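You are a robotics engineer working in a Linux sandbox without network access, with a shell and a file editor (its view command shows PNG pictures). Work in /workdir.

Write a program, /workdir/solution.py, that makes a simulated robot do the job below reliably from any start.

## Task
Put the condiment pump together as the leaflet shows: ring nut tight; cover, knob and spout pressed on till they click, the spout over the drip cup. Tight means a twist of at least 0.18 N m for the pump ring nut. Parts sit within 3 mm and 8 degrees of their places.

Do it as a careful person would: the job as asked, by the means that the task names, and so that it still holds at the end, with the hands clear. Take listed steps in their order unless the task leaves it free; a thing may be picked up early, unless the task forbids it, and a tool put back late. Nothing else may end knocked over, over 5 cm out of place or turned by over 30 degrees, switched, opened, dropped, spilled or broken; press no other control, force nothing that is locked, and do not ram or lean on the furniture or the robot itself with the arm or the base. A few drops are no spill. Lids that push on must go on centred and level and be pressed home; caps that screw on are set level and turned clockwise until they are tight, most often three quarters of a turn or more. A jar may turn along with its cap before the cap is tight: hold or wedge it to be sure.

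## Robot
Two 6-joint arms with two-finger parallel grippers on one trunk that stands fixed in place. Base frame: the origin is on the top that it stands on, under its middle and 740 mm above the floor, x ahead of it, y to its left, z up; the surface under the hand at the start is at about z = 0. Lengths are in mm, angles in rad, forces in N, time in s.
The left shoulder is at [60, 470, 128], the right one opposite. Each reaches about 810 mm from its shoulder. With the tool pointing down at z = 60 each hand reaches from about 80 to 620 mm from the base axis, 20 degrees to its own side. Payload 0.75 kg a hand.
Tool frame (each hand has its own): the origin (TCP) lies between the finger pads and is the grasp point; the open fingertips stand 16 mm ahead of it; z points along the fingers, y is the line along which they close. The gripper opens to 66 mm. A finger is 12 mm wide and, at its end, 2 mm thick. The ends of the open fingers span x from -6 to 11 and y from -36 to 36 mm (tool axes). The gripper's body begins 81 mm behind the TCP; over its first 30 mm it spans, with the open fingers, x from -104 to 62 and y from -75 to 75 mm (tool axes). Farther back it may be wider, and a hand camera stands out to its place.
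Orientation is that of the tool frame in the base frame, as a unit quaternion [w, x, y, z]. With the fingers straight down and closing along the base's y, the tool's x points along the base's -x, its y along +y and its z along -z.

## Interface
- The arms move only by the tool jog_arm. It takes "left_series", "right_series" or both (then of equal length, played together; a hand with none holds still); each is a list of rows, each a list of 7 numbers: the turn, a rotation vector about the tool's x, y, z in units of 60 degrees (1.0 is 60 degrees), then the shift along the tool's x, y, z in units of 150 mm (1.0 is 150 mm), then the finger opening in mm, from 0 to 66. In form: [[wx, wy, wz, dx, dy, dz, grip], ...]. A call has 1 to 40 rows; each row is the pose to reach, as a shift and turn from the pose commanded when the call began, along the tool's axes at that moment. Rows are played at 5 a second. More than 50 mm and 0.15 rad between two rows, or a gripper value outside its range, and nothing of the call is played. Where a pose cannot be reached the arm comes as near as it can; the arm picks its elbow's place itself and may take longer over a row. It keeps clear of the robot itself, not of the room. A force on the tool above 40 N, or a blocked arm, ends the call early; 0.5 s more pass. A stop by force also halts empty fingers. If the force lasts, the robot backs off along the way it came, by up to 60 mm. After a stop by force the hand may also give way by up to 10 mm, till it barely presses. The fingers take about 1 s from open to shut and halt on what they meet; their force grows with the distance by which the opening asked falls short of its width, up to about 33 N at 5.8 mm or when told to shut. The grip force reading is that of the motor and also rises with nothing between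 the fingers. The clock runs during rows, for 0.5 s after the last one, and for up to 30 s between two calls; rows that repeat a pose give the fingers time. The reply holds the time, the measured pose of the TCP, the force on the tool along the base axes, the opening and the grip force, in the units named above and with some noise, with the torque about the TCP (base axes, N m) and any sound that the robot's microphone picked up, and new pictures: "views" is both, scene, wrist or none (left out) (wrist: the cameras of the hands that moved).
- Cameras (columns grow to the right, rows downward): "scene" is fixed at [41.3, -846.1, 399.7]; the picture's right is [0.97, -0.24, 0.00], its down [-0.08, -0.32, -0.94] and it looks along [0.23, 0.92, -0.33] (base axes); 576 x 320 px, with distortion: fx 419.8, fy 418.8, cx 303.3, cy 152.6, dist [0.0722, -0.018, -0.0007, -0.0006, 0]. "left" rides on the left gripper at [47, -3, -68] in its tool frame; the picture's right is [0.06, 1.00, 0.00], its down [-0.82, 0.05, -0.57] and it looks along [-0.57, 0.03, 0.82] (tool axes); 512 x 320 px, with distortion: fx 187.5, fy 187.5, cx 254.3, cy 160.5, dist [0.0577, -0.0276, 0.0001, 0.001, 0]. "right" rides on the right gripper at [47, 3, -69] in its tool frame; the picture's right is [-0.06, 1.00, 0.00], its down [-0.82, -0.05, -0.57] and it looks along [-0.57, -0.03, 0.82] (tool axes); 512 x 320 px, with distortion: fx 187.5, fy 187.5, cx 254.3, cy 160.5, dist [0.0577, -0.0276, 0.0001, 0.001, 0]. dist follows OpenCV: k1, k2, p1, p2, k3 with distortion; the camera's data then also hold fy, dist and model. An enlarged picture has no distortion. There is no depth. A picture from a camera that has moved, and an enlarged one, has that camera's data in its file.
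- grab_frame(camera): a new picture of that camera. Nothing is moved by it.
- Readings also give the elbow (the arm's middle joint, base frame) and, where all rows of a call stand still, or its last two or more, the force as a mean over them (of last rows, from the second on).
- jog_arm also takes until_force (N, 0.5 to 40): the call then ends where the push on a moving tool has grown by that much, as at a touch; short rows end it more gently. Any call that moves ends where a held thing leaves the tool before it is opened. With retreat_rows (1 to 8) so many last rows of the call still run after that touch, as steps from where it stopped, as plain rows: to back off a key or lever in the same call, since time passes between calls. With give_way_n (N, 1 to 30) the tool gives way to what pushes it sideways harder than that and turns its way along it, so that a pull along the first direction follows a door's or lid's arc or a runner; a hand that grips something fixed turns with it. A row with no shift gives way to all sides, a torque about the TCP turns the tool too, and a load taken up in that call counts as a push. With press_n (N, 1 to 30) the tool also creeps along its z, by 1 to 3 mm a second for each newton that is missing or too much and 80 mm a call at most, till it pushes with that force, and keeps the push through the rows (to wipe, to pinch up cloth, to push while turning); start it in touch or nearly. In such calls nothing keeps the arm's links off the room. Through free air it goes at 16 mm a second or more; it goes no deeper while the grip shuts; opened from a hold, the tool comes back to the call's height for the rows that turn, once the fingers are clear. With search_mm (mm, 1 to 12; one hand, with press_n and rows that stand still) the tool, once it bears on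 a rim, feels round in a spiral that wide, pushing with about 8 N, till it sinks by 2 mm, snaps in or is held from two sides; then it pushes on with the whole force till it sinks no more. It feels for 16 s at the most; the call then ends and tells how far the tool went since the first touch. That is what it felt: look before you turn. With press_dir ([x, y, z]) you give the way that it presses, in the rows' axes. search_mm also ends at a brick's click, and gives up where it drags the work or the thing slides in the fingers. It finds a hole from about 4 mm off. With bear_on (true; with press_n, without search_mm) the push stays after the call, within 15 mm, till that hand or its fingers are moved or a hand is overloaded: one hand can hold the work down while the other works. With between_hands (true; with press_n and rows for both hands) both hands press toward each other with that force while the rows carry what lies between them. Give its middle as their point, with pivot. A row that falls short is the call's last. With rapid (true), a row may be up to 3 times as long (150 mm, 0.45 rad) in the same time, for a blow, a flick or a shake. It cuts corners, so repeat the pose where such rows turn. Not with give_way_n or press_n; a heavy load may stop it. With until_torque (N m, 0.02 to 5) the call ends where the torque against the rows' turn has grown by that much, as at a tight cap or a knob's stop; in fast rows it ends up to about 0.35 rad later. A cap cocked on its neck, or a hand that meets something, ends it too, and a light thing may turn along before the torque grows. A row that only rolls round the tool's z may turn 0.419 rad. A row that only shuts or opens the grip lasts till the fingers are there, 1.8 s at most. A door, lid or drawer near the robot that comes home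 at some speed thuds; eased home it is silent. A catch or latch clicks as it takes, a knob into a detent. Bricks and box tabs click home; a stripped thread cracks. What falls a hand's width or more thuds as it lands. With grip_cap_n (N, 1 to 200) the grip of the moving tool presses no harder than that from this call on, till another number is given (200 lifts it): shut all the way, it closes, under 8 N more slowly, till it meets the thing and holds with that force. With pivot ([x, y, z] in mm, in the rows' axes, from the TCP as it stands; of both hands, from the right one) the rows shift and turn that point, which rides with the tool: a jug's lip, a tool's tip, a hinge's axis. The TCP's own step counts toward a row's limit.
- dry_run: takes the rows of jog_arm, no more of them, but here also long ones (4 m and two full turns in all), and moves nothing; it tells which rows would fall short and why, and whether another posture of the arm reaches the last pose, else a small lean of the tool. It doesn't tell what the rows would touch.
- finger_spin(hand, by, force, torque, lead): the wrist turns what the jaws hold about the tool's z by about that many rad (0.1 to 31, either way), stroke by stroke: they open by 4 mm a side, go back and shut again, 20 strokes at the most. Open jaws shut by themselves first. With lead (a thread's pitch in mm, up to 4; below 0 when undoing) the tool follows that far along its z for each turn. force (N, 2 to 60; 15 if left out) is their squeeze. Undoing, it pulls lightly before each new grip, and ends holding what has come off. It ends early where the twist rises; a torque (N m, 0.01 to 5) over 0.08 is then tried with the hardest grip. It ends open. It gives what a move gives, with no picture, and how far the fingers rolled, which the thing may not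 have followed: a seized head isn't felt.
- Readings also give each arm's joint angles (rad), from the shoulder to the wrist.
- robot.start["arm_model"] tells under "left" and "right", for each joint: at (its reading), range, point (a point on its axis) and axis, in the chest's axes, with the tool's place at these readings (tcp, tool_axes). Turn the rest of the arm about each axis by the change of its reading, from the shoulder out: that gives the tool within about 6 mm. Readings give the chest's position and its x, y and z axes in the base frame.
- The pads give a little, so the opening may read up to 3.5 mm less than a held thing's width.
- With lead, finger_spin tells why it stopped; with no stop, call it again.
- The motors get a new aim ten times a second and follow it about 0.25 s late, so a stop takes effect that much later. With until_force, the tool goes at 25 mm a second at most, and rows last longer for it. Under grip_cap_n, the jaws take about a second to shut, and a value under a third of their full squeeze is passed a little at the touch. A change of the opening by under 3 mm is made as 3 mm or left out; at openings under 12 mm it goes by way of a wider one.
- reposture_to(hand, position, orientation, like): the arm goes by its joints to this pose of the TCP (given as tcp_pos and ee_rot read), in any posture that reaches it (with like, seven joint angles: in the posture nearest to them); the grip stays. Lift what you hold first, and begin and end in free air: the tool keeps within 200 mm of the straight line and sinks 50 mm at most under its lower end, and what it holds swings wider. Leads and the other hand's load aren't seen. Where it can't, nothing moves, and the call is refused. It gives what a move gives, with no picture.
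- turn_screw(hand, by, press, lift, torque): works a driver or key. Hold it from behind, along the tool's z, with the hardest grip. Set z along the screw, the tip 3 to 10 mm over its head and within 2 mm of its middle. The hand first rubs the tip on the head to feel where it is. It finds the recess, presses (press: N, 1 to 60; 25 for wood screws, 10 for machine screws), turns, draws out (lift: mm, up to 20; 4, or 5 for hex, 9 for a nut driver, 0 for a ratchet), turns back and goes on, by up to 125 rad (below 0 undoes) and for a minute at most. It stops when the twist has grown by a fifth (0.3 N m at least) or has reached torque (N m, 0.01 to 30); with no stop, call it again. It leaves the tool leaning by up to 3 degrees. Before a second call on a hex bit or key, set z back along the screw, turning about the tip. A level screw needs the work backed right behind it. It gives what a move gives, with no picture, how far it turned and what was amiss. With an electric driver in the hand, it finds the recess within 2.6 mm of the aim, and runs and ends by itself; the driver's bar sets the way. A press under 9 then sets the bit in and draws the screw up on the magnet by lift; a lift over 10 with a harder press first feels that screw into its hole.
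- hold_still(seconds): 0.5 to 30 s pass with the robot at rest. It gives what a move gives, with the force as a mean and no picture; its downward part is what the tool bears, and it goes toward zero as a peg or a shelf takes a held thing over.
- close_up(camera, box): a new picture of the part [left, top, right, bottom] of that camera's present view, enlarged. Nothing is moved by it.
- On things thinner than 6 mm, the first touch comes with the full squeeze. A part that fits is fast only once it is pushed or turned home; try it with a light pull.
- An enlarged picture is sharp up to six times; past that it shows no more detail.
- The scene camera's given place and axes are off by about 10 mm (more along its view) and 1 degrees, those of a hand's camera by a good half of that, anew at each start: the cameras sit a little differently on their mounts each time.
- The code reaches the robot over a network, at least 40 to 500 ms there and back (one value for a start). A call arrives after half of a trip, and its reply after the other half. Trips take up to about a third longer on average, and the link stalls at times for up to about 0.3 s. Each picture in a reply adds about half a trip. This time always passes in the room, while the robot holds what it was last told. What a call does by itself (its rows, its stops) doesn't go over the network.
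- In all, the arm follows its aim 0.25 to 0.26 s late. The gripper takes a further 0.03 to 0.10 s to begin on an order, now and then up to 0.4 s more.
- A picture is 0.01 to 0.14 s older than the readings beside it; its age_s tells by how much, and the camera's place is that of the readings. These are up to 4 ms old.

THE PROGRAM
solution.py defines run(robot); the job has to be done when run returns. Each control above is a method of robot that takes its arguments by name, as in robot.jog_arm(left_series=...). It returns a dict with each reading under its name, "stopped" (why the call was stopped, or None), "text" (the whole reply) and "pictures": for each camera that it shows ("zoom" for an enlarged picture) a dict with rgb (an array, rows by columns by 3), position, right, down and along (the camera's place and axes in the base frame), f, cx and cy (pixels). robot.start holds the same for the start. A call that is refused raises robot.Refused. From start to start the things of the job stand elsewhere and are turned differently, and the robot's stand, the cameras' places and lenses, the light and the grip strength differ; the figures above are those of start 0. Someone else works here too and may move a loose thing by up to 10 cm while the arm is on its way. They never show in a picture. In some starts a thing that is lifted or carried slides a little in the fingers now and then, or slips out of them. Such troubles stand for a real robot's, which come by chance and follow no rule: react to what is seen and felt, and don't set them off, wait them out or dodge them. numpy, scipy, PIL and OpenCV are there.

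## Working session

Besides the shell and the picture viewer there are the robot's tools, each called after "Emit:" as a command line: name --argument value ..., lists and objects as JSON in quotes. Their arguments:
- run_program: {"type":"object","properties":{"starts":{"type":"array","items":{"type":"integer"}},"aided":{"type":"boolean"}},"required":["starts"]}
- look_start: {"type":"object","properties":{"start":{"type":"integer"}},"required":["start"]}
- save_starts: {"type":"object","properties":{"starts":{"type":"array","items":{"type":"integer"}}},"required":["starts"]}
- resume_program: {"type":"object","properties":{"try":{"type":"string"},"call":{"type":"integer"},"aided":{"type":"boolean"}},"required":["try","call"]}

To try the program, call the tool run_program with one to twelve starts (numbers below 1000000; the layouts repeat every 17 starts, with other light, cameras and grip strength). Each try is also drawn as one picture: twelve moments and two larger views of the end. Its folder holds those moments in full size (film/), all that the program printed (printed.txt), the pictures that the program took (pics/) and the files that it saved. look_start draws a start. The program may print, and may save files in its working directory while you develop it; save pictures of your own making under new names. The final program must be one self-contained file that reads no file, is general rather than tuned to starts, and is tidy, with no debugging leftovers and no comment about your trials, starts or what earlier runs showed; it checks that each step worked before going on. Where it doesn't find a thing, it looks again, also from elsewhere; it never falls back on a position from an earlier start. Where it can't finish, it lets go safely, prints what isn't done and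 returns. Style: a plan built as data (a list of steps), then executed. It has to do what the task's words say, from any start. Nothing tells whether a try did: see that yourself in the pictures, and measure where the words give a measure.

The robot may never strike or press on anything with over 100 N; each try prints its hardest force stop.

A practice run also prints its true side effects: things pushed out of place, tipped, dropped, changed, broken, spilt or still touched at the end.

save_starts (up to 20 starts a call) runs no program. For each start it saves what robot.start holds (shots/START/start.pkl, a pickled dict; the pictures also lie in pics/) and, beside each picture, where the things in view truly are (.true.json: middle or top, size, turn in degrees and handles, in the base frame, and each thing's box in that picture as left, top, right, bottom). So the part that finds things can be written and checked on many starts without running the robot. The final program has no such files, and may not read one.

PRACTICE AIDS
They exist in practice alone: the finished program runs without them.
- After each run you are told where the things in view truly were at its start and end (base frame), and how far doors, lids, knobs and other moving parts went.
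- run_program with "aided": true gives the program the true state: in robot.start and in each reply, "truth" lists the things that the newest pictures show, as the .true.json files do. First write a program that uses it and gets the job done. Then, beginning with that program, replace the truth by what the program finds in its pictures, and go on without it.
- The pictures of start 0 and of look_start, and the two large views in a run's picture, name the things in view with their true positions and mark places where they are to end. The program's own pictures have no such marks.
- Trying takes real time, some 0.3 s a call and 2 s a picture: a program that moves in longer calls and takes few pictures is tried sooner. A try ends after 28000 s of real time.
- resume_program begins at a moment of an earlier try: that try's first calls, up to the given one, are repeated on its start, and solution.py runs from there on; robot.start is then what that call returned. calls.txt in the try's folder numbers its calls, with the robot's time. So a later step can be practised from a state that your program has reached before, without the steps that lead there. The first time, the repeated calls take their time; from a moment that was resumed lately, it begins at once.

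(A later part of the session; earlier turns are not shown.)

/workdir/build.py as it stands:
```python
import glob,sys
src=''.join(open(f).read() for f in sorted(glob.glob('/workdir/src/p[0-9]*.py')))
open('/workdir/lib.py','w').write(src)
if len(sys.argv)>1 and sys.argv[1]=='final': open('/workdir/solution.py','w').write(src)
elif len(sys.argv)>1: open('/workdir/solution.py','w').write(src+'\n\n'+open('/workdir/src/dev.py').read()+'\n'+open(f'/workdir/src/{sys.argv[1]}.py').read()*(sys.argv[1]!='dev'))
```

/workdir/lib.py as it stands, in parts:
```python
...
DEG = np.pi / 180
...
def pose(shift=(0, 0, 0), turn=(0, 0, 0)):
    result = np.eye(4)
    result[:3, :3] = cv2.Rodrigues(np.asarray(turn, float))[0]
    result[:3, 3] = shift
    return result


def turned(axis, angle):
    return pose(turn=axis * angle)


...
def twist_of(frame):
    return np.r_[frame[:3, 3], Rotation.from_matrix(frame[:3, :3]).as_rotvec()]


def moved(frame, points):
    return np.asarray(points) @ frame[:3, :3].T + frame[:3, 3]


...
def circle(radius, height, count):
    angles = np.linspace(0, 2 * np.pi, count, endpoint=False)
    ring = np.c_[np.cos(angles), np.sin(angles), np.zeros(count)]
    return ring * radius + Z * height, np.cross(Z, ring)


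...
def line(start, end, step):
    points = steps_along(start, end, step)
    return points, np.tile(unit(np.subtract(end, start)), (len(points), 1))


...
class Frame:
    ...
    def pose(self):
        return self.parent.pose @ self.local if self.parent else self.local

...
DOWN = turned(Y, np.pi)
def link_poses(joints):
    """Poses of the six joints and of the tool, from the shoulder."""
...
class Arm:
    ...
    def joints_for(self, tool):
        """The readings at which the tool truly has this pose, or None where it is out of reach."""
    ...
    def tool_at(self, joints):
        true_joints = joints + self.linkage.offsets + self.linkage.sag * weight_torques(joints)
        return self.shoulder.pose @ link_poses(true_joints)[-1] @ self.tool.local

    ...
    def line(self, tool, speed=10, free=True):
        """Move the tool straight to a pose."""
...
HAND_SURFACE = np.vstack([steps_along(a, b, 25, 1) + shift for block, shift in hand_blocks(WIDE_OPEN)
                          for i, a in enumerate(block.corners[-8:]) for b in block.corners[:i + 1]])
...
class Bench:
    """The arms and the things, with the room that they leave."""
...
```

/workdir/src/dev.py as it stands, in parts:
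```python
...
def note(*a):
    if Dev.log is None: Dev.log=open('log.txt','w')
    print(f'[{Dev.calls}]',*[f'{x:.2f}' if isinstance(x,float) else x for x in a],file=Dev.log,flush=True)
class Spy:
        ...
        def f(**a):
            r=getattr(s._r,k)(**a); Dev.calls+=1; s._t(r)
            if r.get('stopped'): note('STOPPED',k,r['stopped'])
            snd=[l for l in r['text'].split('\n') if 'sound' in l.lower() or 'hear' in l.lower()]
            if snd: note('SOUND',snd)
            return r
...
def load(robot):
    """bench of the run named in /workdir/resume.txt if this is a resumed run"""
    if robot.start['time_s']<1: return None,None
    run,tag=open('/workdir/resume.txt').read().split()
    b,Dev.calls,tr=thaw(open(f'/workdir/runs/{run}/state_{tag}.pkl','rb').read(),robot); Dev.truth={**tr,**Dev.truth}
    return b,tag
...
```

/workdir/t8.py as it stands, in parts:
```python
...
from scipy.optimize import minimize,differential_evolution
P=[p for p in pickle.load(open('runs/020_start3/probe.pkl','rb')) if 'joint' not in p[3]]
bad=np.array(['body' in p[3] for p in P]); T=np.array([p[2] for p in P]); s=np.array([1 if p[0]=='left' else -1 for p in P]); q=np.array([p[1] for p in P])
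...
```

View /workdir/v/a.png

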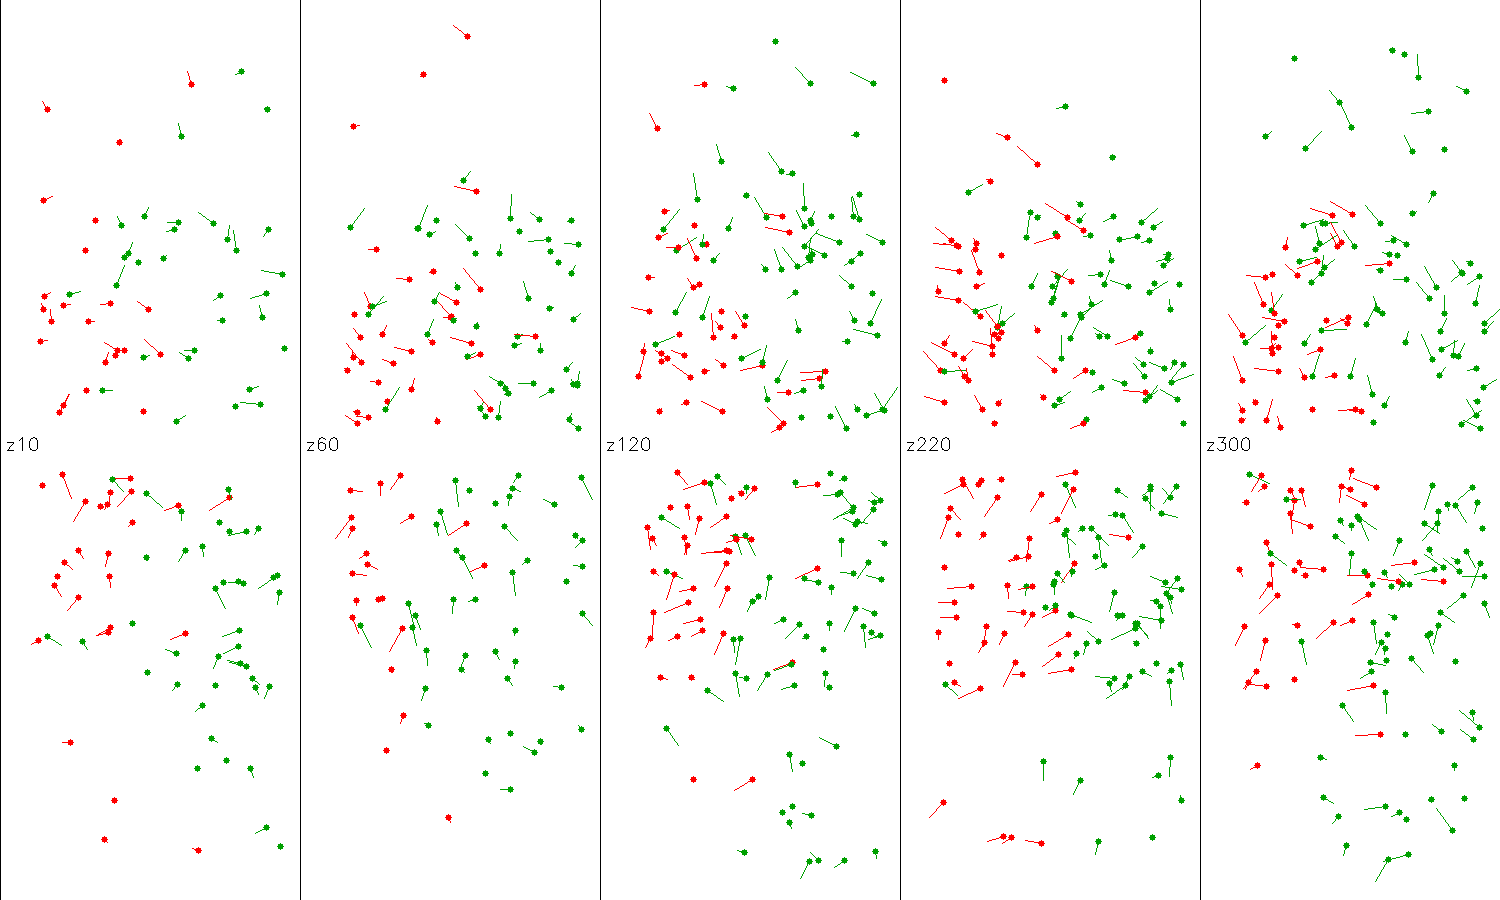

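```bash
cd /workdir && cat > t9.py <<'E'
from on import *
P=[p for p in pickle.load(open('runs/020_start3/probe.pkl','rb')) if 'joint' not in p[3]]
bad=np.array(['body' in p[3] for p in P]); T=np.array([p[2] for p in P]); s=np.array([1 if p[0]=='left' else -1 for p in P]); q=np.array([p[1] for p in P])
W=T[:,:3,3]-200*T[:,:3,2]
im=np.full((960,1500,3),255,np.uint8)
for k,(lo,hi) in enumerate(((0,230),(230,290),(290,350),(350,440),(440,600))):
    for w,b_,t in zip(W,bad,T):
        if lo<w[2]<=hi:
            u=lambda p:(int(k*300+(p[0]+100)*.68),int(480-p[1]*.9))
            col=(0,0,255) if b_ else (0,160,0); cv2.circle(im,u(w),3,col,-1); cv2.line(im,u(w),u(w+(t[:3,3]-w)*.15),col,1)
    for x in (0,100,200): cv2.line(im,u((x,-500)),u((x,500)),(200,200,200))
    for y in range(-400,401,100): cv2.line(im,u((-100,y)),u((330,y)),(200,200,200))
    cv2.line(im,(k*300,0),(k*300,960),(0,0,0)); cv2.putText(im,f'wz{lo}-{hi}',(k*300+5,20),0,.6,(0,0,0))
cv2.imwrite('v/a.png',im)
E
rm -f v/a.png; python3 t9.py
```

```text
(no output)
```

View /workdir/v/a.png

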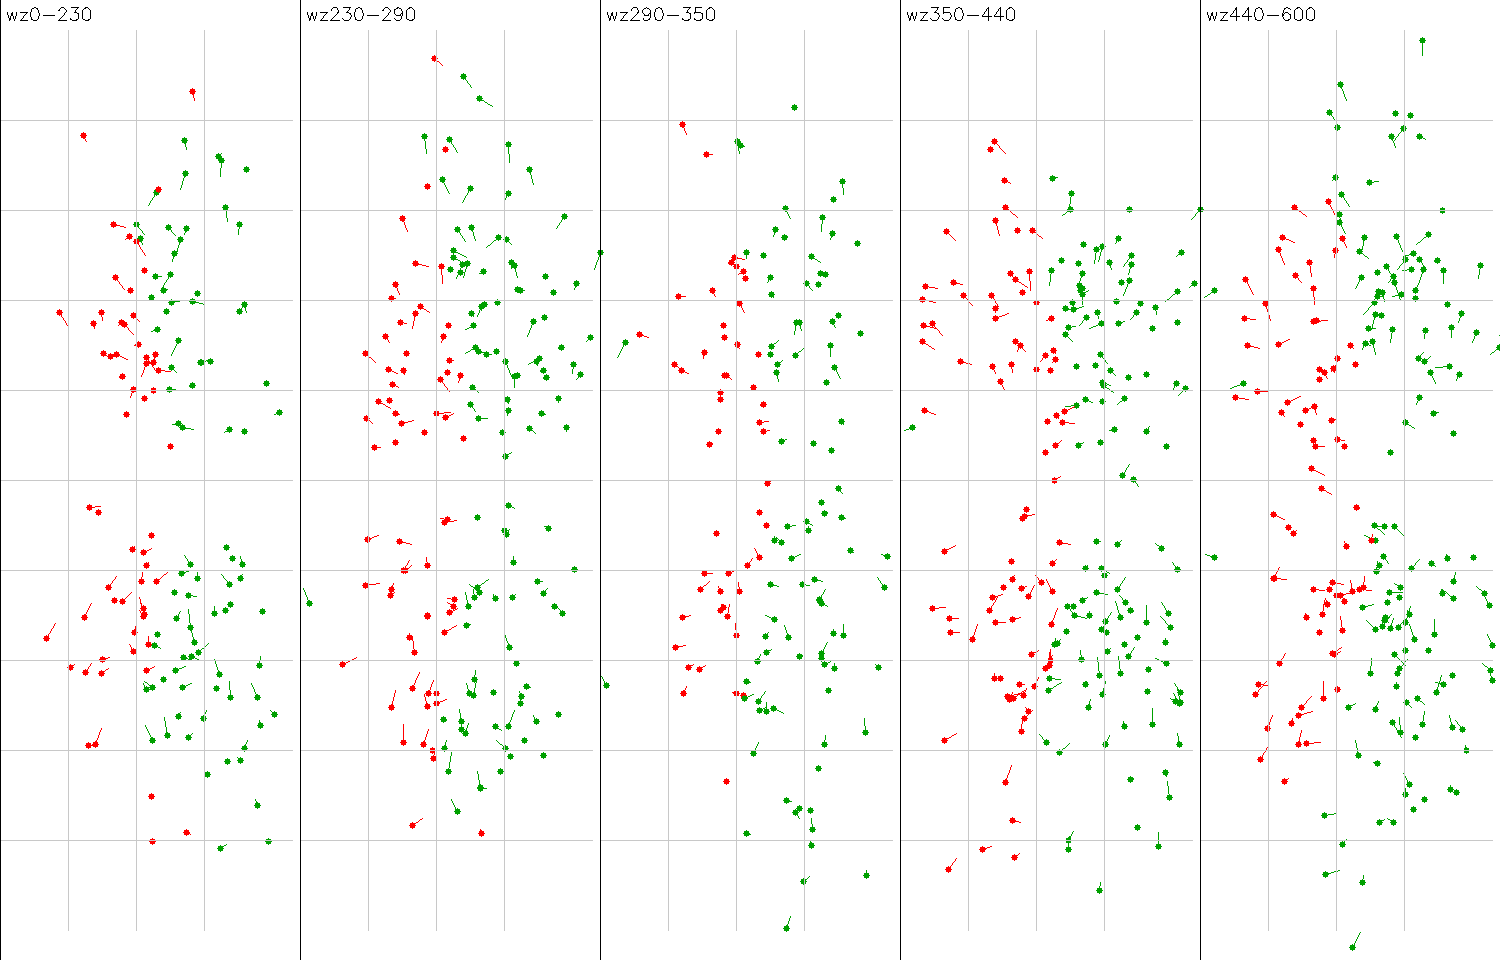

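```bash
cd /workdir && cat > t9.py <<'E'
from on import *
import re
P0=pickle.load(open('runs/020_start3/probe.pkl','rb'))
P=[p for p in P0 if 'joint' not in p[3]]
bad=np.array(['body' in p[3] for p in P]); T=np.array([p[2] for p in P]); s=np.array([1 if p[0]=='left' else -1 for p in P]); q=np.array([p[1] for p in P])
a=-q[:,0]*s; print('max ok',np.sort(a[~bad])[-6:].round(3))
for i in np.where(bad&(a<1.36))[0]:
    print(round(a[i],3),q[i],T[i,:3,3].round(),round(norm(T[i,:2,3]-(60,470*s[i]))),re.findall(r'short by [^;]*',P[i][3])[0][8:])
r=norm(T[:,:2,3]-np.c_[60+0*s,470*s],axis=1)
print('ok near base'); 
for i in np.argsort(r+1000*bad)[:8]: print(q[i],T[i,:3,3].round(),round(r[i]))
for p in P0:
    if 'joint' in p[3] and abs(p[1][0])<1.36: print(p[1],p[3][40:90])
E
python3 t9.py
```

```text
max ok [1.34 1.34 1.34 1.35 1.35 1.35]
1.082 [-1.08 -2.09  2.56  0.1   1.11 -1.59] [130. 375.  60.] 118  85.0 mm and 0.105 rad
1.328 [-1.33 -1.85  1.64  0.09  1.42 -0.25] [145. 203. 300.] 280  3.0 mm and 0.0 rad
1.354 [-1.35 -1.66  2.04 -0.03  1.09  0.3 ] [113. 205. 120.] 270  7.0 mm and 0.017 rad
1.358 [-1.36 -1.2   1.78 -0.22  0.75  0.69] [117.  61.  60.] 413  12.0 mm and 0.035 rad
0.301 [-0.3  -1.78  2.65 -0.56  0.58  1.45] [201. 365.  10.] 176  60.0 mm and 0.227 rad
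1.353 [-1.35 -1.38  1.75 -0.03  1.2   1.6 ] [128. 139. 120.] 338  9.0 mm and 0.052 rad
1.351 [-1.35 -1.44  2.27 -0.1   0.74  1.6 ] [100. 229.  10.] 244  3.0 mm and 0.017 rad
0.042 [-0.04 -2.56  2.76 -0.32  0.96  0.7 ] [177. 413.  60.] 130  31.0 mm and 0.07 rad
1.359 [-1.36 -1.58  1.64 -0.22  1.47  1.44] [ 80. 164. 220.] 307  14.0 mm and 0.07 rad
1.113 [-1.11 -1.69  2.53 -0.1   0.68  0.95] [126. 308.  10.] 175  140.0 mm and 0.611 rad
1.346 [ 1.35 -1.36  1.18  0.06  1.32 -0.13] [148. -36. 300.] 443  7.0 mm and 0.035 rad
1.349 [ 1.35 -1.65  1.83  0.07  0.77 -0.11] [136. -89. 220.] 389  7.0 mm and 0.035 rad
0.598 [ 0.6  -1.79  2.61 -0.22  0.64  1.01] [ 209. -400.   10.] 164  21.0 mm and 0.017 rad
1.351 [ 1.35 -1.71  2.09  0.1   1.14 -1.14] [  96. -227.  120.] 246  7.0 mm and 0.052 rad
1.346 [ 1.35 -1.15  0.85  0.02  1.63 -0.07] [159. -20. 300.] 460  7.0 mm and 0.035 rad
1.349 [ 1.35 -1.65  1.73  0.12  1.17 -0.37] [ 113. -135.  220.] 339  6.0 mm and 0.035 rad
1.35 [ 1.35 -1.85  2.44 -0.02  0.74  0.06] [ 108. -265.   60.] 211  3.0 mm and 0.017 rad
0.629 [ 0.63 -2.01  2.52  0.15  1.03 -1.41] [ 157. -368.   60.] 141  23.0 mm and 0.157 rad
0.817 [ 0.82 -2.03  2.73  0.12  0.88 -1.68] [ 110. -390.   10.] 94  98.0 mm and 0.628 rad
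1.088 [ 1.09 -1.82  2.62  0.01  0.77 -1.74] [ 121. -351.   10.] 134  65.0 mm and 0.506 rad
ok near base
[-1.07 -2.21  1.78 -0.02  2.01  1.79] [ 99. 391. 300.] 88
[ 0.95 -2.29  2.43 -0.19  1.36  1.24] [ 152. -402.  120.] 115
[ 0.28 -2.24  1.81  0.24  1.84 -0.92] [ 154. -396.  300.] 120
[ 0.92 -2.24  1.81 -0.02  1.74  0.09] [ 146. -366.  300.] 135
[-1.12 -2.23  2.41  0.13  1.27 -0.85] [140. 361. 120.] 135
[-0.42 -2.09  2.34 -0.03  1.32  1.45] [184. 408. 120.] 139
[ 0.62 -2.03  1.73  0.33  1.97 -1.85] [ 129. -347.  300.] 141
[-1.11 -2.3   1.87  0.12  1.59 -0.27] [147. 347. 300.] 151
[-1.29 -0.93  1.32 -0.06  1.21  1.99] : joint 6 at its end (1 is at the shoulder); short
[-1.27 -1.27  1.83 -0.04  1.02  1.89] : joint 6 at its end (1 is at the shoulder); short
[-1.35 -1.26  1.27 -0.07  1.59  1.84] : joint 6 at its end (1 is at the shoulder); short
[-1.22 -0.9   0.45 -0.12  2.06  1.9 ] : joint 6 at its end (1 is at the shoulder); short
[-1.28 -1.67  1.44 -0.04  1.81  1.93] : joint 6 at its end (1 is at the shoulder); short
```

```bash
cd /workdir && cat > src/x3.py <<'E'
@guarded
def run(robot):
    b=Bench(robot); rng=np.random.default_rng(0); out=[]
    def rows(arm,tools):
        return [[*(t[3:]/(60*DEG)).tolist(),*(t[:3]/150).tolist(),66] for t in [twist_of(inv(arm.tool.pose)@T) for T in tools]]
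    for arm in b.arms:
        s=np.sign(arm.origin[1,3]); n=0
        while n<500:
            r,a=rng.uniform(100,240),rng.uniform(-.2,1.6)
            p=np.array([60+r*np.cos(a),s*(470-r*np.sin(a)),rng.choice([10,25,70])])
            T=pose(p,Z*rng.uniform(-np.pi,np.pi))@DOWN@turned(Y,-rng.uniform(-35,45)*DEG); q=arm.joints_for(T)
            if q is None or -q[0]*s>1.33 or abs(q[5])>2.8: continue
            via=np.r_[q[0],-1.4,1.6,q[3:]]
            path=[arm.joints+(via-arm.joints)*k/6 for k in range(1,7)]+[via+(q-via)*k/3 for k in (1,2,3)]
            r=robot.dry_run(**{arm.side+'_series':rows(arm,[arm.tool_at(x) for x in path])}); n+=1
            out.append((arm.side,q,T,r['text'],r['every row is in reach'] if 'every row is in reach' in r else None))
    pickle.dump(out,open('probe.pkl','wb')); note(list(r.keys()))
E
python3 build.py x3
```

```text
(no output)
```

Emit:
run_program --starts '[3]' --aided true

```text
start 3: the program ran to its end; ended at 150 s after 1000 calls; force stops 0; side effects: none; picture: runs/021_start3/film.png
truly, at the start (base frame, mm): pump jar middle [360.0, -45.0, 56.0], turned -94.0 degrees; pump barrel middle [320.0, 426.0, 62.0], turned -69.0 degrees; pump spring middle [448.0, 299.0, 32.0], turned 1.0 degrees; pump plunger middle [382.0, -220.0, 49.0], turned 90.0 degrees; portion collar middle [441.0, -329.0, 12.0], turned -97.0 degrees; drip cup middle [447.0, -249.0, 19.0], turned -143.0 degrees; pump cover middle [272.0, 265.0, 20.0], turned -55.0 degrees; pump ring nut middle [201.0, -201.0, 17.0], turned -54.0 degrees; pump knob middle [76.0, -294.0, 14.0], turned 113.0 degrees; pump spout middle [344.0, -369.0, 30.0], turned -110.0 degrees; green drying tray middle [327.0, -295.0, 8.0], turned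 -90.0 degrees; blue drying tray middle [327.0, 315.0, 15.0], turned -90.0 degrees
truly, at the end (base frame, mm): pump jar middle [360.0, -45.0, 56.0], turned -94.0 degrees; pump barrel middle [320.0, 426.0, 62.0], turned -69.0 degrees; pump spring middle [448.0, 299.0, 32.0], turned 1.0 degrees; pump plunger middle [382.0, -220.0, 49.0], turned 90.0 degrees; portion collar middle [441.0, -329.0, 12.0], turned -97.0 degrees; drip cup middle [447.0, -249.0, 19.0], turned -143.0 degrees; pump cover middle [272.0, 265.0, 20.0], turned -55.0 degrees; pump ring nut middle [201.0, -201.0, 17.0], turned -54.0 degrees; pump knob middle [76.0, -294.0, 14.0], turned 113.0 degrees; pump spout middle [344.0, -369.0, 30.0], turned -110.0 degrees; green drying tray middle [327.0, -295.0, 8.0], turned -90.0 degrees; blue drying tray middle [327.0, 315.0, 15.0], turned -90.0 degrees
end 1000 128
```

```bash
cd /workdir && cat > t9.py <<'E'
from on import *
import re,collections
P0=pickle.load(open('runs/021_start3/probe.pkl','rb'))
C=collections.Counter(re.sub(r'-?\d+\.\d+','#',p[3])[-1*999:].replace('left','').replace('right','')[:90] for p in P0)
for k,v in C.most_common(6): print(v,k)
P=[p for p in P0 if 'joint' not in p[3]]
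bad=np.array(['body' in p[3] for p in P]); T=np.array([p[2] for p in P]); s=np.array([1 if p[0]=='left' else -1 for p in P]); q=np.array([p[1] for p in P])
L=T.copy(); L[:,:2,3]-=np.c_[60+0*s,470*s]
r=norm(L[:,:2,3],axis=1)
def best(f):
    o=np.argsort(f); e=np.cumsum(~bad[o])+(bad.sum()-np.cumsum(bad[o])); i=e.argmin(); return e[i],round(f[o][i],2),'max bad',np.sort(f[bad])[-3:].round(2),'min ok',np.sort(f[~bad])[:3].round(2)
print(len(P),bad.sum(),'r',best(r),'q2',best(-q[:,2]))
for z in (0,40,80,120,160,200):
    p=L[:,:3,3]-z*L[:,:3,2]; print(z,best(norm(p[:,:2],axis=1)))
H=np.array([moved(t,HAND_SURFACE) for t in L])
for top in (100,150,200,300): print('hand',top,best(np.hypot(norm(H[...,:2],axis=-1),np.maximum(H[...,2]-top,0)).min(1)))
pickle.dump((L,q,bad,s),open('/tmp/pr.pkl','wb'))
E
python3 t9.py
```

```text
529 every row is in reach
416  hand would fall short: row 9 (row 9: the arm would meet the robot's body; short by # mm a
36  hand would fall short: row 6, 7, 8, 9 (row 6: joint 6 at its end (1 is at the shoulder); 
10  hand would fall short: row 5, 6, 7, 8, 9 (row 5: joint 6 at its end (1 is at the shoulder
4  hand would fall short: row 6, 7, 8 (row 6: joint 6 at its end (1 is at the shoulder); sho
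2  hand would fall short: row 6, 7, 9 (row 6: joint 6 at its end (1 is at the shoulder); sho
945 416 r (np.int64(117), np.float64(164.38), 'max bad', array([215.06, 222.75, 237.59]), 'min ok', array([128.52, 137.46, 137.79])) q2 (np.int64(174), np.float64(-2.47), 'max bad', array([-2.33, -2.31, -2.28]), 'min ok', array([-2.78, -2.74, -2.73]))
0 (np.int64(117), np.float64(164.38), 'max bad', array([215.06, 222.75, 237.59]), 'min ok', array([128.52, 137.46, 137.79]))
40 (np.int64(105), np.float64(163.13), 'max bad', array([202.67, 210.45, 217.76]), 'min ok', array([124.89, 125.2 , 132.41]))
80 (np.int64(104), np.float64(163.42), 'max bad', array([191.39, 198.32, 198.45]), 'min ok', array([105.92, 109.01, 120.9 ]))
120 (np.int64(124), np.float64(167.84), 'max bad', array([188.54, 189.23, 194.73]), 'min ok', array([ 87.63,  92.83, 109.39]))
160 (np.int64(161), np.float64(163.56), 'max bad', array([204.48, 207.12, 208.88]), 'min ok', array([70.56, 76.65, 90.52]))
200 (np.int64(197), np.float64(159.25), 'max bad', array([223.36, 224.28, 229.28]), 'min ok', array([55.83, 60.48, 71.36]))
hand 100 (np.int64(93), np.float64(90.0), 'max bad', array([106.96, 107.33, 109.08]), 'min ok', array([39.47, 42.66, 51.41]))
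hand 150 (np.int64(112), np.float64(86.64), 'max bad', array([105.44, 106.39, 109.06]), 'min ok', array([30.22, 31.79, 35.93]))
hand 200 (np.int64(118), np.float64(81.53), 'max bad', array([105.44, 106.39, 109.06]), 'min ok', array([21.18, 26.65, 33.75]))
hand 300 (np.int64(121), np.float64(81.53), 'max bad', array([105.44, 106.39, 109.06]), 'min ok', array([ 3.12, 21.18, 25.54]))
```

```bash
cd /workdir && cat > t10.py <<'E'
from on import *
from scipy.optimize import differential_evolution as de
L,q,bad,s=pickle.load(open('/tmp/pr.pkl','rb'))
sh=np.array([0,0,127.]); E=np.array([link_poses(x)[2][:3,3] for x in q])
def segd(P,a,b):
    d=(b-a)[:,None]; t=np.clip(((P-a[:,None])*d).sum(-1)/(d*d).sum(-1),0,1); return norm(P-a[:,None]-t[...,None]*d,axis=-1)
A=np.tile(sh,(len(q),1))
def fit(name,f,bounds):
    def cost(p):
        m=f(p); return (1/(1+np.exp(np.clip(np.where(bad,-m,m)/2,-30,30)))).sum()
    r=de(cost,bounds,seed=0,maxiter=40,popsize=12,tol=1e-3); m=f(r.x); print(name,r.x.round(0),'errors',((m<0)!=bad).sum(),'worst bad',np.sort(m[bad])[-4:].round(0),'worst ok',np.sort(m[~bad])[:4].round(0),flush=True)
H=np.array([moved(t,HAND_SURFACE[::2]) for t in L]); R=norm(H[...,:2],axis=-1); U=segd(H,A,A+E).min(1)
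fit('hand/cyl+upper',lambda p:np.minimum(np.hypot(np.maximum(R-p[0],0),np.maximum(H[...,2]-p[1],0)).min(1)-p[2],U-p[3]),[(0,120),(0,200),(0,60),(0,100)])
def caps(p):
    P=L[:,None,:3,3]-np.linspace(p[0],p[1],8)[None,:,None]*L[:,None,:3,2]+p[5]*L[:,None,:3,0]
    return np.minimum(np.hypot(norm(P[...,:2],axis=-1),np.maximum(P[...,2]-p[2],0)).min(1)-p[3],segd(P,A,A+E).min(1)-p[4])
fit('capsule',caps,[(-20,100),(60,220),(0,200),(80,220),(0,160),(-40,40)])
def boxy(p):
    d=np.maximum(np.abs(H[...,:2])-p[:2],0); return np.minimum(np.sqrt((d**2).sum(-1)+np.maximum(H[...,2]-p[2],0)**2).min(1)-p[3],U-p[4])
fit('hand/box',boxy,[(0,120),(0,120),(0,200),(0,60),(0,100)])
E
python3 t10.py
```

```text
hand/cyl+upper [93. 56. 24. 34.] errors 35 worst bad [ 4.  6. 10. 11.] worst ok [-19. -12.  -8.  -6.]
capsule [ 65.  79.  27. 184. 103. -14.] errors 66 worst bad [11. 11. 15. 17.] worst ok [-24. -23. -21. -20.]
hand/box [53. 38. 42. 60. 34.] errors 39 worst bad [ 5.  6.  9. 12.] worst ok [-18. -16. -14. -14.]
```

```bash
cd /workdir && ls && wc -l src/*.py && cat build.py lg.sh
```

```text
ba.py
ba2.py
base0.py
build.py
fake.py
fing.py
fit.py
fr.py
kin.py
lay.py
lg.sh
lib.py
log.txt
mont.py
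off.py
on.py
ov
pics
rect.py
rect2.py
resume.txt
runs
shots
solution.py
src
start0
t1.py
t10.py
t2.py
t3.py
t4.py
t5.py
t6.py
t7.py
t8.py
t9.py
tp.py
v
vis0.py
   99 src/dev.py
  302 src/p1_shapes.py
  189 src/p2_vision.py
  291 src/p3_belief.py
  204 src/p4_bench.py
  238 src/p5_search.py
  112 src/p6_grasp.py
   29 src/x1.py
   33 src/x2.py
   17 src/x3.py
 1514 total
import glob,sys
src=''.join(open(f).read() for f in sorted(glob.glob('/workdir/src/p[0-9]*.py')))
open('/workdir/lib.py','w').write(src)
if len(sys.argv)>1 and sys.argv[1]=='final': open('/workdir/solution.py','w').write(src)
elif len(sys.argv)>1: open('/workdir/solution.py','w').write(src+'\n\n'+open('/workdir/src/dev.py').read()+'\n'+open(f'/workdir/src/{sys.argv[1]}.py').read()*(sys.argv[1]!='dev'))
#!/bin/bash
# lg.sh RUN FROM [cols]: log without match lines from a pattern on
sed -n "/$2/,\$p" /workdir/runs/$1/log.txt | grep -v "  match" | sed 's/  */ /g; s/\[ /[/g' | cut -c1-${3:-170}
```

```bash
cd /workdir && cat src/p0*.py src/p1*.py
```

```text
"""Assemble the condiment pump with two arms.

The hand cameras match outline models of the parts to the edges in their pictures. One Kalman
filter turns these matches into the places of the parts and the errors of the arms. PLAN, at the
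end of the file, lists the leaflet's steps; each is carried out, checked and, if need be, repeated.

Lengths are in mm and angles in rad. A pose is a 4 x 4 matrix, a twist is a shift and a turn.
"""
from dataclasses import dataclass
from functools import cached_property, partial
from itertools import product

import cv2
import numpy as np
from numpy.linalg import inv, norm
from scipy.spatial import ConvexHull, cKDTree
from scipy.spatial.transform import Rotation

DEG = np.pi / 180
X, Y, Z = np.eye(3)
EXACT = np.zeros((6, 6))


class Trouble(Exception):
    """A step did not go as it should."""


# ---------------------------------------------------------------- geometry

def pose(shift=(0, 0, 0), turn=(0, 0, 0)):
    result = np.eye(4)
    result[:3, :3] = cv2.Rodrigues(np.asarray(turn, float))[0]
    result[:3, 3] = shift
    return result


def turned(axis, angle):
    return pose(turn=axis * angle)


def twisted(twist):
    return pose(twist[:3], twist[3:])


def twist_of(frame):
    return np.r_[frame[:3, 3], Rotation.from_matrix(frame[:3, :3]).as_rotvec()]


def moved(frame, points):
    return np.asarray(points) @ frame[:3, :3].T + frame[:3, 3]


def raised(frame, height):
    return pose(Z * height) @ frame


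def unit(vectors):
    return vectors / np.maximum(norm(vectors, axis=-1, keepdims=True), 1e-9)


def wrapped(angle):
    return (angle + np.pi) % (2 * np.pi) - np.pi


def heading(vector):
    return np.arctan2(vector[1], vector[0])


def angle_between(a, b):
    return np.arccos(np.clip(unit(a) @ unit(b), -1, 1))


def adjoint(frame):
    """Matrix that takes a twist in the frame's own axes to the outer axes."""
    rotation = frame[:3, :3]
    result = np.kron(np.eye(2), rotation)
    result[:3, 3:] = np.cross(frame[:3, 3], rotation.T).T
    return result


def spread(shift, height, tilt, yaw):
    """Covariance of a pose, from its standard deviations in mm and degrees."""
    return np.diag(np.square([shift, shift, height, tilt * DEG, tilt * DEG, yaw * DEG]))


def steps_along(start, end, step, least=2, most=40):
    count = int(np.clip(norm(np.subtract(end, start)) / step, least, most))
    return start + (np.arange(count)[:, None] + 0.5) / count * np.subtract(end, start)


def circle(radius, height, count):
    angles = np.linspace(0, 2 * np.pi, count, endpoint=False)
    ring = np.c_[np.cos(angles), np.sin(angles), np.zeros(count)]
    return ring * radius + Z * height, np.cross(Z, ring)


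def stacked(pairs):
    pairs = list(pairs) + [(np.zeros((0, 3)),) * 2]
    return tuple(np.vstack(column) for column in zip(*pairs))


# ---------------------------------------------------------------- solids

class Solid:
    """A piece of a thing: its edges as seen from an eye, its inside and its surface points."""

    def edges(self, eye, step):
        raise NotImplementedError

    def inside(self, points):
        return np.zeros(points.shape[:-1], bool)

    def surface(self):
        return stacked(self.edges(eye * 1000, 4) for eye in (X, Y, Z))[0]


class Lathe(Solid):
    """A turned piece, given by its profile of (radius, height); blunt corners show no edge."""
    GRID = 8

    def __init__(self, profile, at=(0, 0), blunt=()):
        self.profile = np.array(profile, float)
        self.at = np.r_[at, 0.0]
        self.blunt = blunt
        cells = np.round(self.profile * self.GRID + (0, 4)).astype(np.int32)
        filled = cv2.fillPoly(np.zeros(cells.max(0)[::-1] + 4, np.uint8), [cells], 1)
        self.filled = cv2.erode(filled, np.ones((5, 5), np.uint8)) > 0

    def inside(self, points):
        local = (points - self.at) * self.GRID
        rows = np.clip(local[..., 2] + 4.5, 0, self.filled.shape[0] - 1)
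        columns = np.minimum(np.hypot(local[..., 0], local[..., 1]) + 0.5, self.filled.shape[1] - 1)
        return self.filled[rows.astype(int), columns.astype(int)]

    def edges(self, eye, step):
        eye = eye - self.at
        found = [circle(r, z, int(np.clip(2 * np.pi * r / step, 10, 110)))
                 for i, (r, z) in enumerate(self.profile) if r > 0 and i not in self.blunt]
        for (r0, z0), (r1, z1) in zip(self.profile, self.profile[1:]):
            if z1 - z0 < 3 or r0 == 0:
                continue
            cosine = (r0 + (r1 - r0) * (eye[2] - z0) / (z1 - z0)) / max(norm(eye[:2]), 1e-6)
            for side in (1, -1) if abs(cosine) < 0.95 else ():
                angle = heading(eye) + side * np.arccos(cosine)
                out = np.array([np.cos(angle), np.sin(angle), 0])
                found.append(line(r0 * out + z0 * Z, r1 * out + z1 * Z, step))
        points, tangents = stacked(found)
        return points + self.at, tangents

    def surface(self):
        rings = np.vstack([self.profile] + [steps_along(a, b, 5, 0) for a, b in zip(self.profile, self.profile[1:])])
        return np.vstack([circle(r, z, int(1.5 * r) + 1)[0] for r, z in rings]) + self.at


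def line(start, end, step):
    points = steps_along(start, end, step)
    return points, np.tile(unit(np.subtract(end, start)), (len(points), 1))


class Lines(Solid):
    def __init__(self, segments):
        self.segments = np.array(segments, float)

    def edges(self, eye, step):
        return stacked(line(start, end, step) for start, end in self.segments)


class Plate(Lines):
    """A flat rectangle with round corners, or only the rim of one."""
    CORNER = 15

    def __init__(self, size, heights, at=(0, 0), rim=np.inf):
        self.half, self.top, self.rim = np.array(size) / 2, heights[-1], rim
        self.at = np.r_[at, 0.0]
        (x, y), corner = self.half, self.CORNER
        sides = [[(corner - x, y), (x - corner, y)], [(x, corner - y), (x, y - corner)]]
        super().__init__([[np.r_[np.multiply(end, sign), z] + self.at for end in side]
                          for side in sides for sign in (1, -1) for z in heights])

    def inside(self, points):
        local = points - self.at
        depth = self.CORNER - norm(np.maximum(np.abs(local[..., :2]) - self.half + self.CORNER, 0), axis=-1)
        return (depth > 0.3) & (depth < self.rim) & (local[..., 2] < self.top - 0.2) & (local[..., 2] > -1)

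    def surface(self):
        x, y = np.meshgrid(*[np.linspace(-half, half, int(half / 2)) for half in self.half])
        points = np.c_[x.ravel(), y.ravel(), np.full(x.size, self.top)]
        return points[(self.half - np.abs(points[:, :2])).min(1) < self.rim] + self.at


class Arch(Solid):
    """A pipe that rises, runs along x and points down again."""

    def __init__(self, radius, start, top, reach, end, bend):
        self.radius, self.low, self.bend = radius, max(start, end), bend
        self.corner = np.array([reach / 2 - bend, top - bend])
        angles = np.linspace(0, np.pi / 2, 8)
        rising = [(bend - bend * np.cos(a), 0, top - bend + bend * np.sin(a)) for a in angles]
        self.path = np.array([(0, 0, start)] + rising + [(reach - x, 0, z) for x, _, z in rising[::-1]]
                             + [(reach, 0, end)])
        self.run = np.r_[0, np.cumsum(norm(np.diff(self.path, axis=0), axis=1))]

    def inside(self, points):
        u = np.abs(points[..., 0] - self.path[-1, 0] / 2) - self.corner[0]
        v = points[..., 2] - self.corner[1]
        off = np.hypot(np.maximum(u, 0), np.maximum(v, 0)) + np.minimum(np.maximum(u, v), 0) - self.bend
        return (np.hypot(off, points[..., 1]) < self.radius - 0.3) & (points[..., 2] > self.low + 0.2)

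    def edges(self, eye, step):
        along = np.linspace(0, self.run[-1], int(np.clip(self.run[-1] / step, 12, 120)))
        middle = np.column_stack([np.interp(along, self.run, column) for column in self.path.T])
        tangents = unit(np.gradient(middle, axis=0))
        across = unit(np.cross(tangents, eye - middle)) * self.radius
        mouth, round_mouth = circle(self.radius, 0, int(np.clip(30 / step, 8, 30)))
        return stacked([(middle + across, tangents), (middle - across, tangents), (mouth + self.path[-1], round_mouth)])


class Sphere(Solid):
    def __init__(self, radius):
        self.radius = radius

    def edges(self, eye, step):
        sight = eye - Z * self.radius
        sine = self.radius / norm(sight)
        points, tangents = circle(self.radius * np.sqrt(1 - sine ** 2), self.radius * sine, 40)
        facing = Rotation.align_vectors(unit(sight), Z)[0]
        return facing.apply(points) + Z * self.radius, facing.apply(tangents)


class Block:
    """A convex piece of the hand."""

    def __init__(self, corners):
        self.corners = np.array(corners, float)
        self.planes = np.unique(ConvexHull(self.corners).equations.round(4), axis=0)

    def distance(self, points):
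        return (points @ self.planes[:, :3].T + self.planes[:, 3]).max(-1)

    def hides(self, eye, points, margin):
        start = self.planes[:, :3] @ eye + self.planes[:, 3] - margin
        slope = (points - eye) @ self.planes[:, :3].T + 1e-9
        crossing = -start / slope
        enter = np.where(slope < 0, crossing, 0).max(1, initial=0)
        return enter < np.where(slope > 0, crossing, 1).min(1, initial=1)


def box(xs, ys, zs):
    return [(x, y, z) for x in xs for y in ys for z in zs]


# ---------------------------------------------------------------- the hand and the things

WIDE_OPEN = 66.0
FINGER = (box((-2, 9), (0, 2), (16,)) + box((-21, 19), (1, 24), (-35,))
          + box((-32, 21), (1, 25), (-50,)) + box((-30, 12), (1, 25), (-81,)))
FINGERS = {side: Block(np.multiply(FINGER, (1, side, 1))) for side in (1, -1)}
FINGER_EDGES = np.array([[(8.3, 2.2, 14.5), (14.1, 14.8, -14.6)], [(7.2, 0, 15.4), (-0.3, -0.1, 15.1)],
                         [(-1.9, 0, 14.3), (-12.4, 2.9, -14.8)]])
PALM = [Block(box((-40, 18), (-79, 79), (-119, -77))), Block(box((0, 66), (-22, 22), (-112, -75))),
        Block(box((-108, -20), (-38, 38), (-144, -77))), Block(box((-56, 26), (-50, 50), (-230, -110)))]


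def hand_blocks(gap):
    """The hand's pieces, each with its shift in the tool's axes."""
    return [(block, Y * side * gap / 2) for side, block in FINGERS.items()] + [(block, 0 * Y) for block in PALM]


def peg(radius, top, at):
    return Lathe([(0, TRAY_FLOOR), (radius, TRAY_FLOOR), (radius, top), (0, top)], at)


def ring(inner, outer, foot, top, at=(0, 0)):
    return Lathe([(inner, foot), (outer, foot), (outer, top), (inner, top)], at)


TRAY_FLOOR = 4
TRAY = Plate((329.5, 278.5), (1.5, 10.5), rim=6)
CUP_RING = (99.8, 0)
NIPPLE = (44, 0)

SOLIDS = {
    "blue tray": [TRAY, ring(15.7, 19.4, TRAY_FLOOR, 30, (55, 55)), ring(3.6, 7.4, TRAY_FLOOR, 18.2, (-100, 60)),
                  peg(6.4, 20.2, (-30, 60))],
    "green tray": [TRAY, ring(12.1, 15, TRAY_FLOOR, 16, (55, 74.7)), peg(4, 16, (45, -85))],
    "jar": [Lathe([(0, 12), (55, 12), (55, 112), (52.2, 112), (52.2, 14), (0, 14)], blunt=(4,)),
            ring(22.5, 25.5, 12, 18, CUP_RING), Plate((200, 130), (2.3, 11), (35, 0))],
    "cover": [Lathe([(49, 0), (51.5, 0), (51.5, 8), (58, 8), (58, 12.2), (18.9, 12.2), (18.9, 32.2), (15.8, 32.2),
                     (15.3, 30), (15.3, 8), (49, 8)], blunt=(8,)),
              Lathe([(0, 12), (5, 12.2), (5, 23.5), (3.8, 24.4), (0, 24.4)], NIPPLE)],
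    "barrel": [Lathe([(0, 0), (13.5, 0), (14.4, 1), (14.4, 105), (18.5, 105), (18.5, 115), (12.1, 115),
                      (11, 112), (11, 5), (0, 5)], blunt=(1, 7, 8))],
    "ball": [Sphere(7)],
    "spring": [ring(8.05, 9.65, 1.5, 54.2)],
    "plunger": [Lathe([(0, 0), (10.25, 0), (10.25, 24), (9, 25), (6, 25), (6, 78.5), (4, 79), (4, 88.7),
                       (3.2, 90), (0, 90)], blunt=(3, 6, 7))],
    "nut": [Lathe([(20, 0), (25.25, 0), (25.25, 25), (6.55, 25), (6.55, 21), (20, 21)], blunt=(4, 5))],
    "collar": [Lathe([(6.7, 0), (12.5, 0), (12.5, 16), (7.5, 16), (6.7, 14.5)], blunt=(4,))],
    "knob": [Lathe([(0, 0), (11, 0), (11, 12.5), (19.9, 12.5), (19.9, 23.6), (18, 26), (0, 27)], blunt=(5,))],
    "cup": [Lathe([(0, 0), (19.5, 0), (20.4, 1), (20.5, 30), (17.4, 30), (17.4, 3), (0, 3)], blunt=(1,))],
    "spout": [Lathe([(6.3, 0), (9.35, 0), (9.35, 26.5), (7.5, 28.3), (4.6, 28.3)]), Arch(4.6, 28.3, 51.7, 55.7, 29.5, 11.7)],
}cat: 'src/p0*.py': No such file or directory
```

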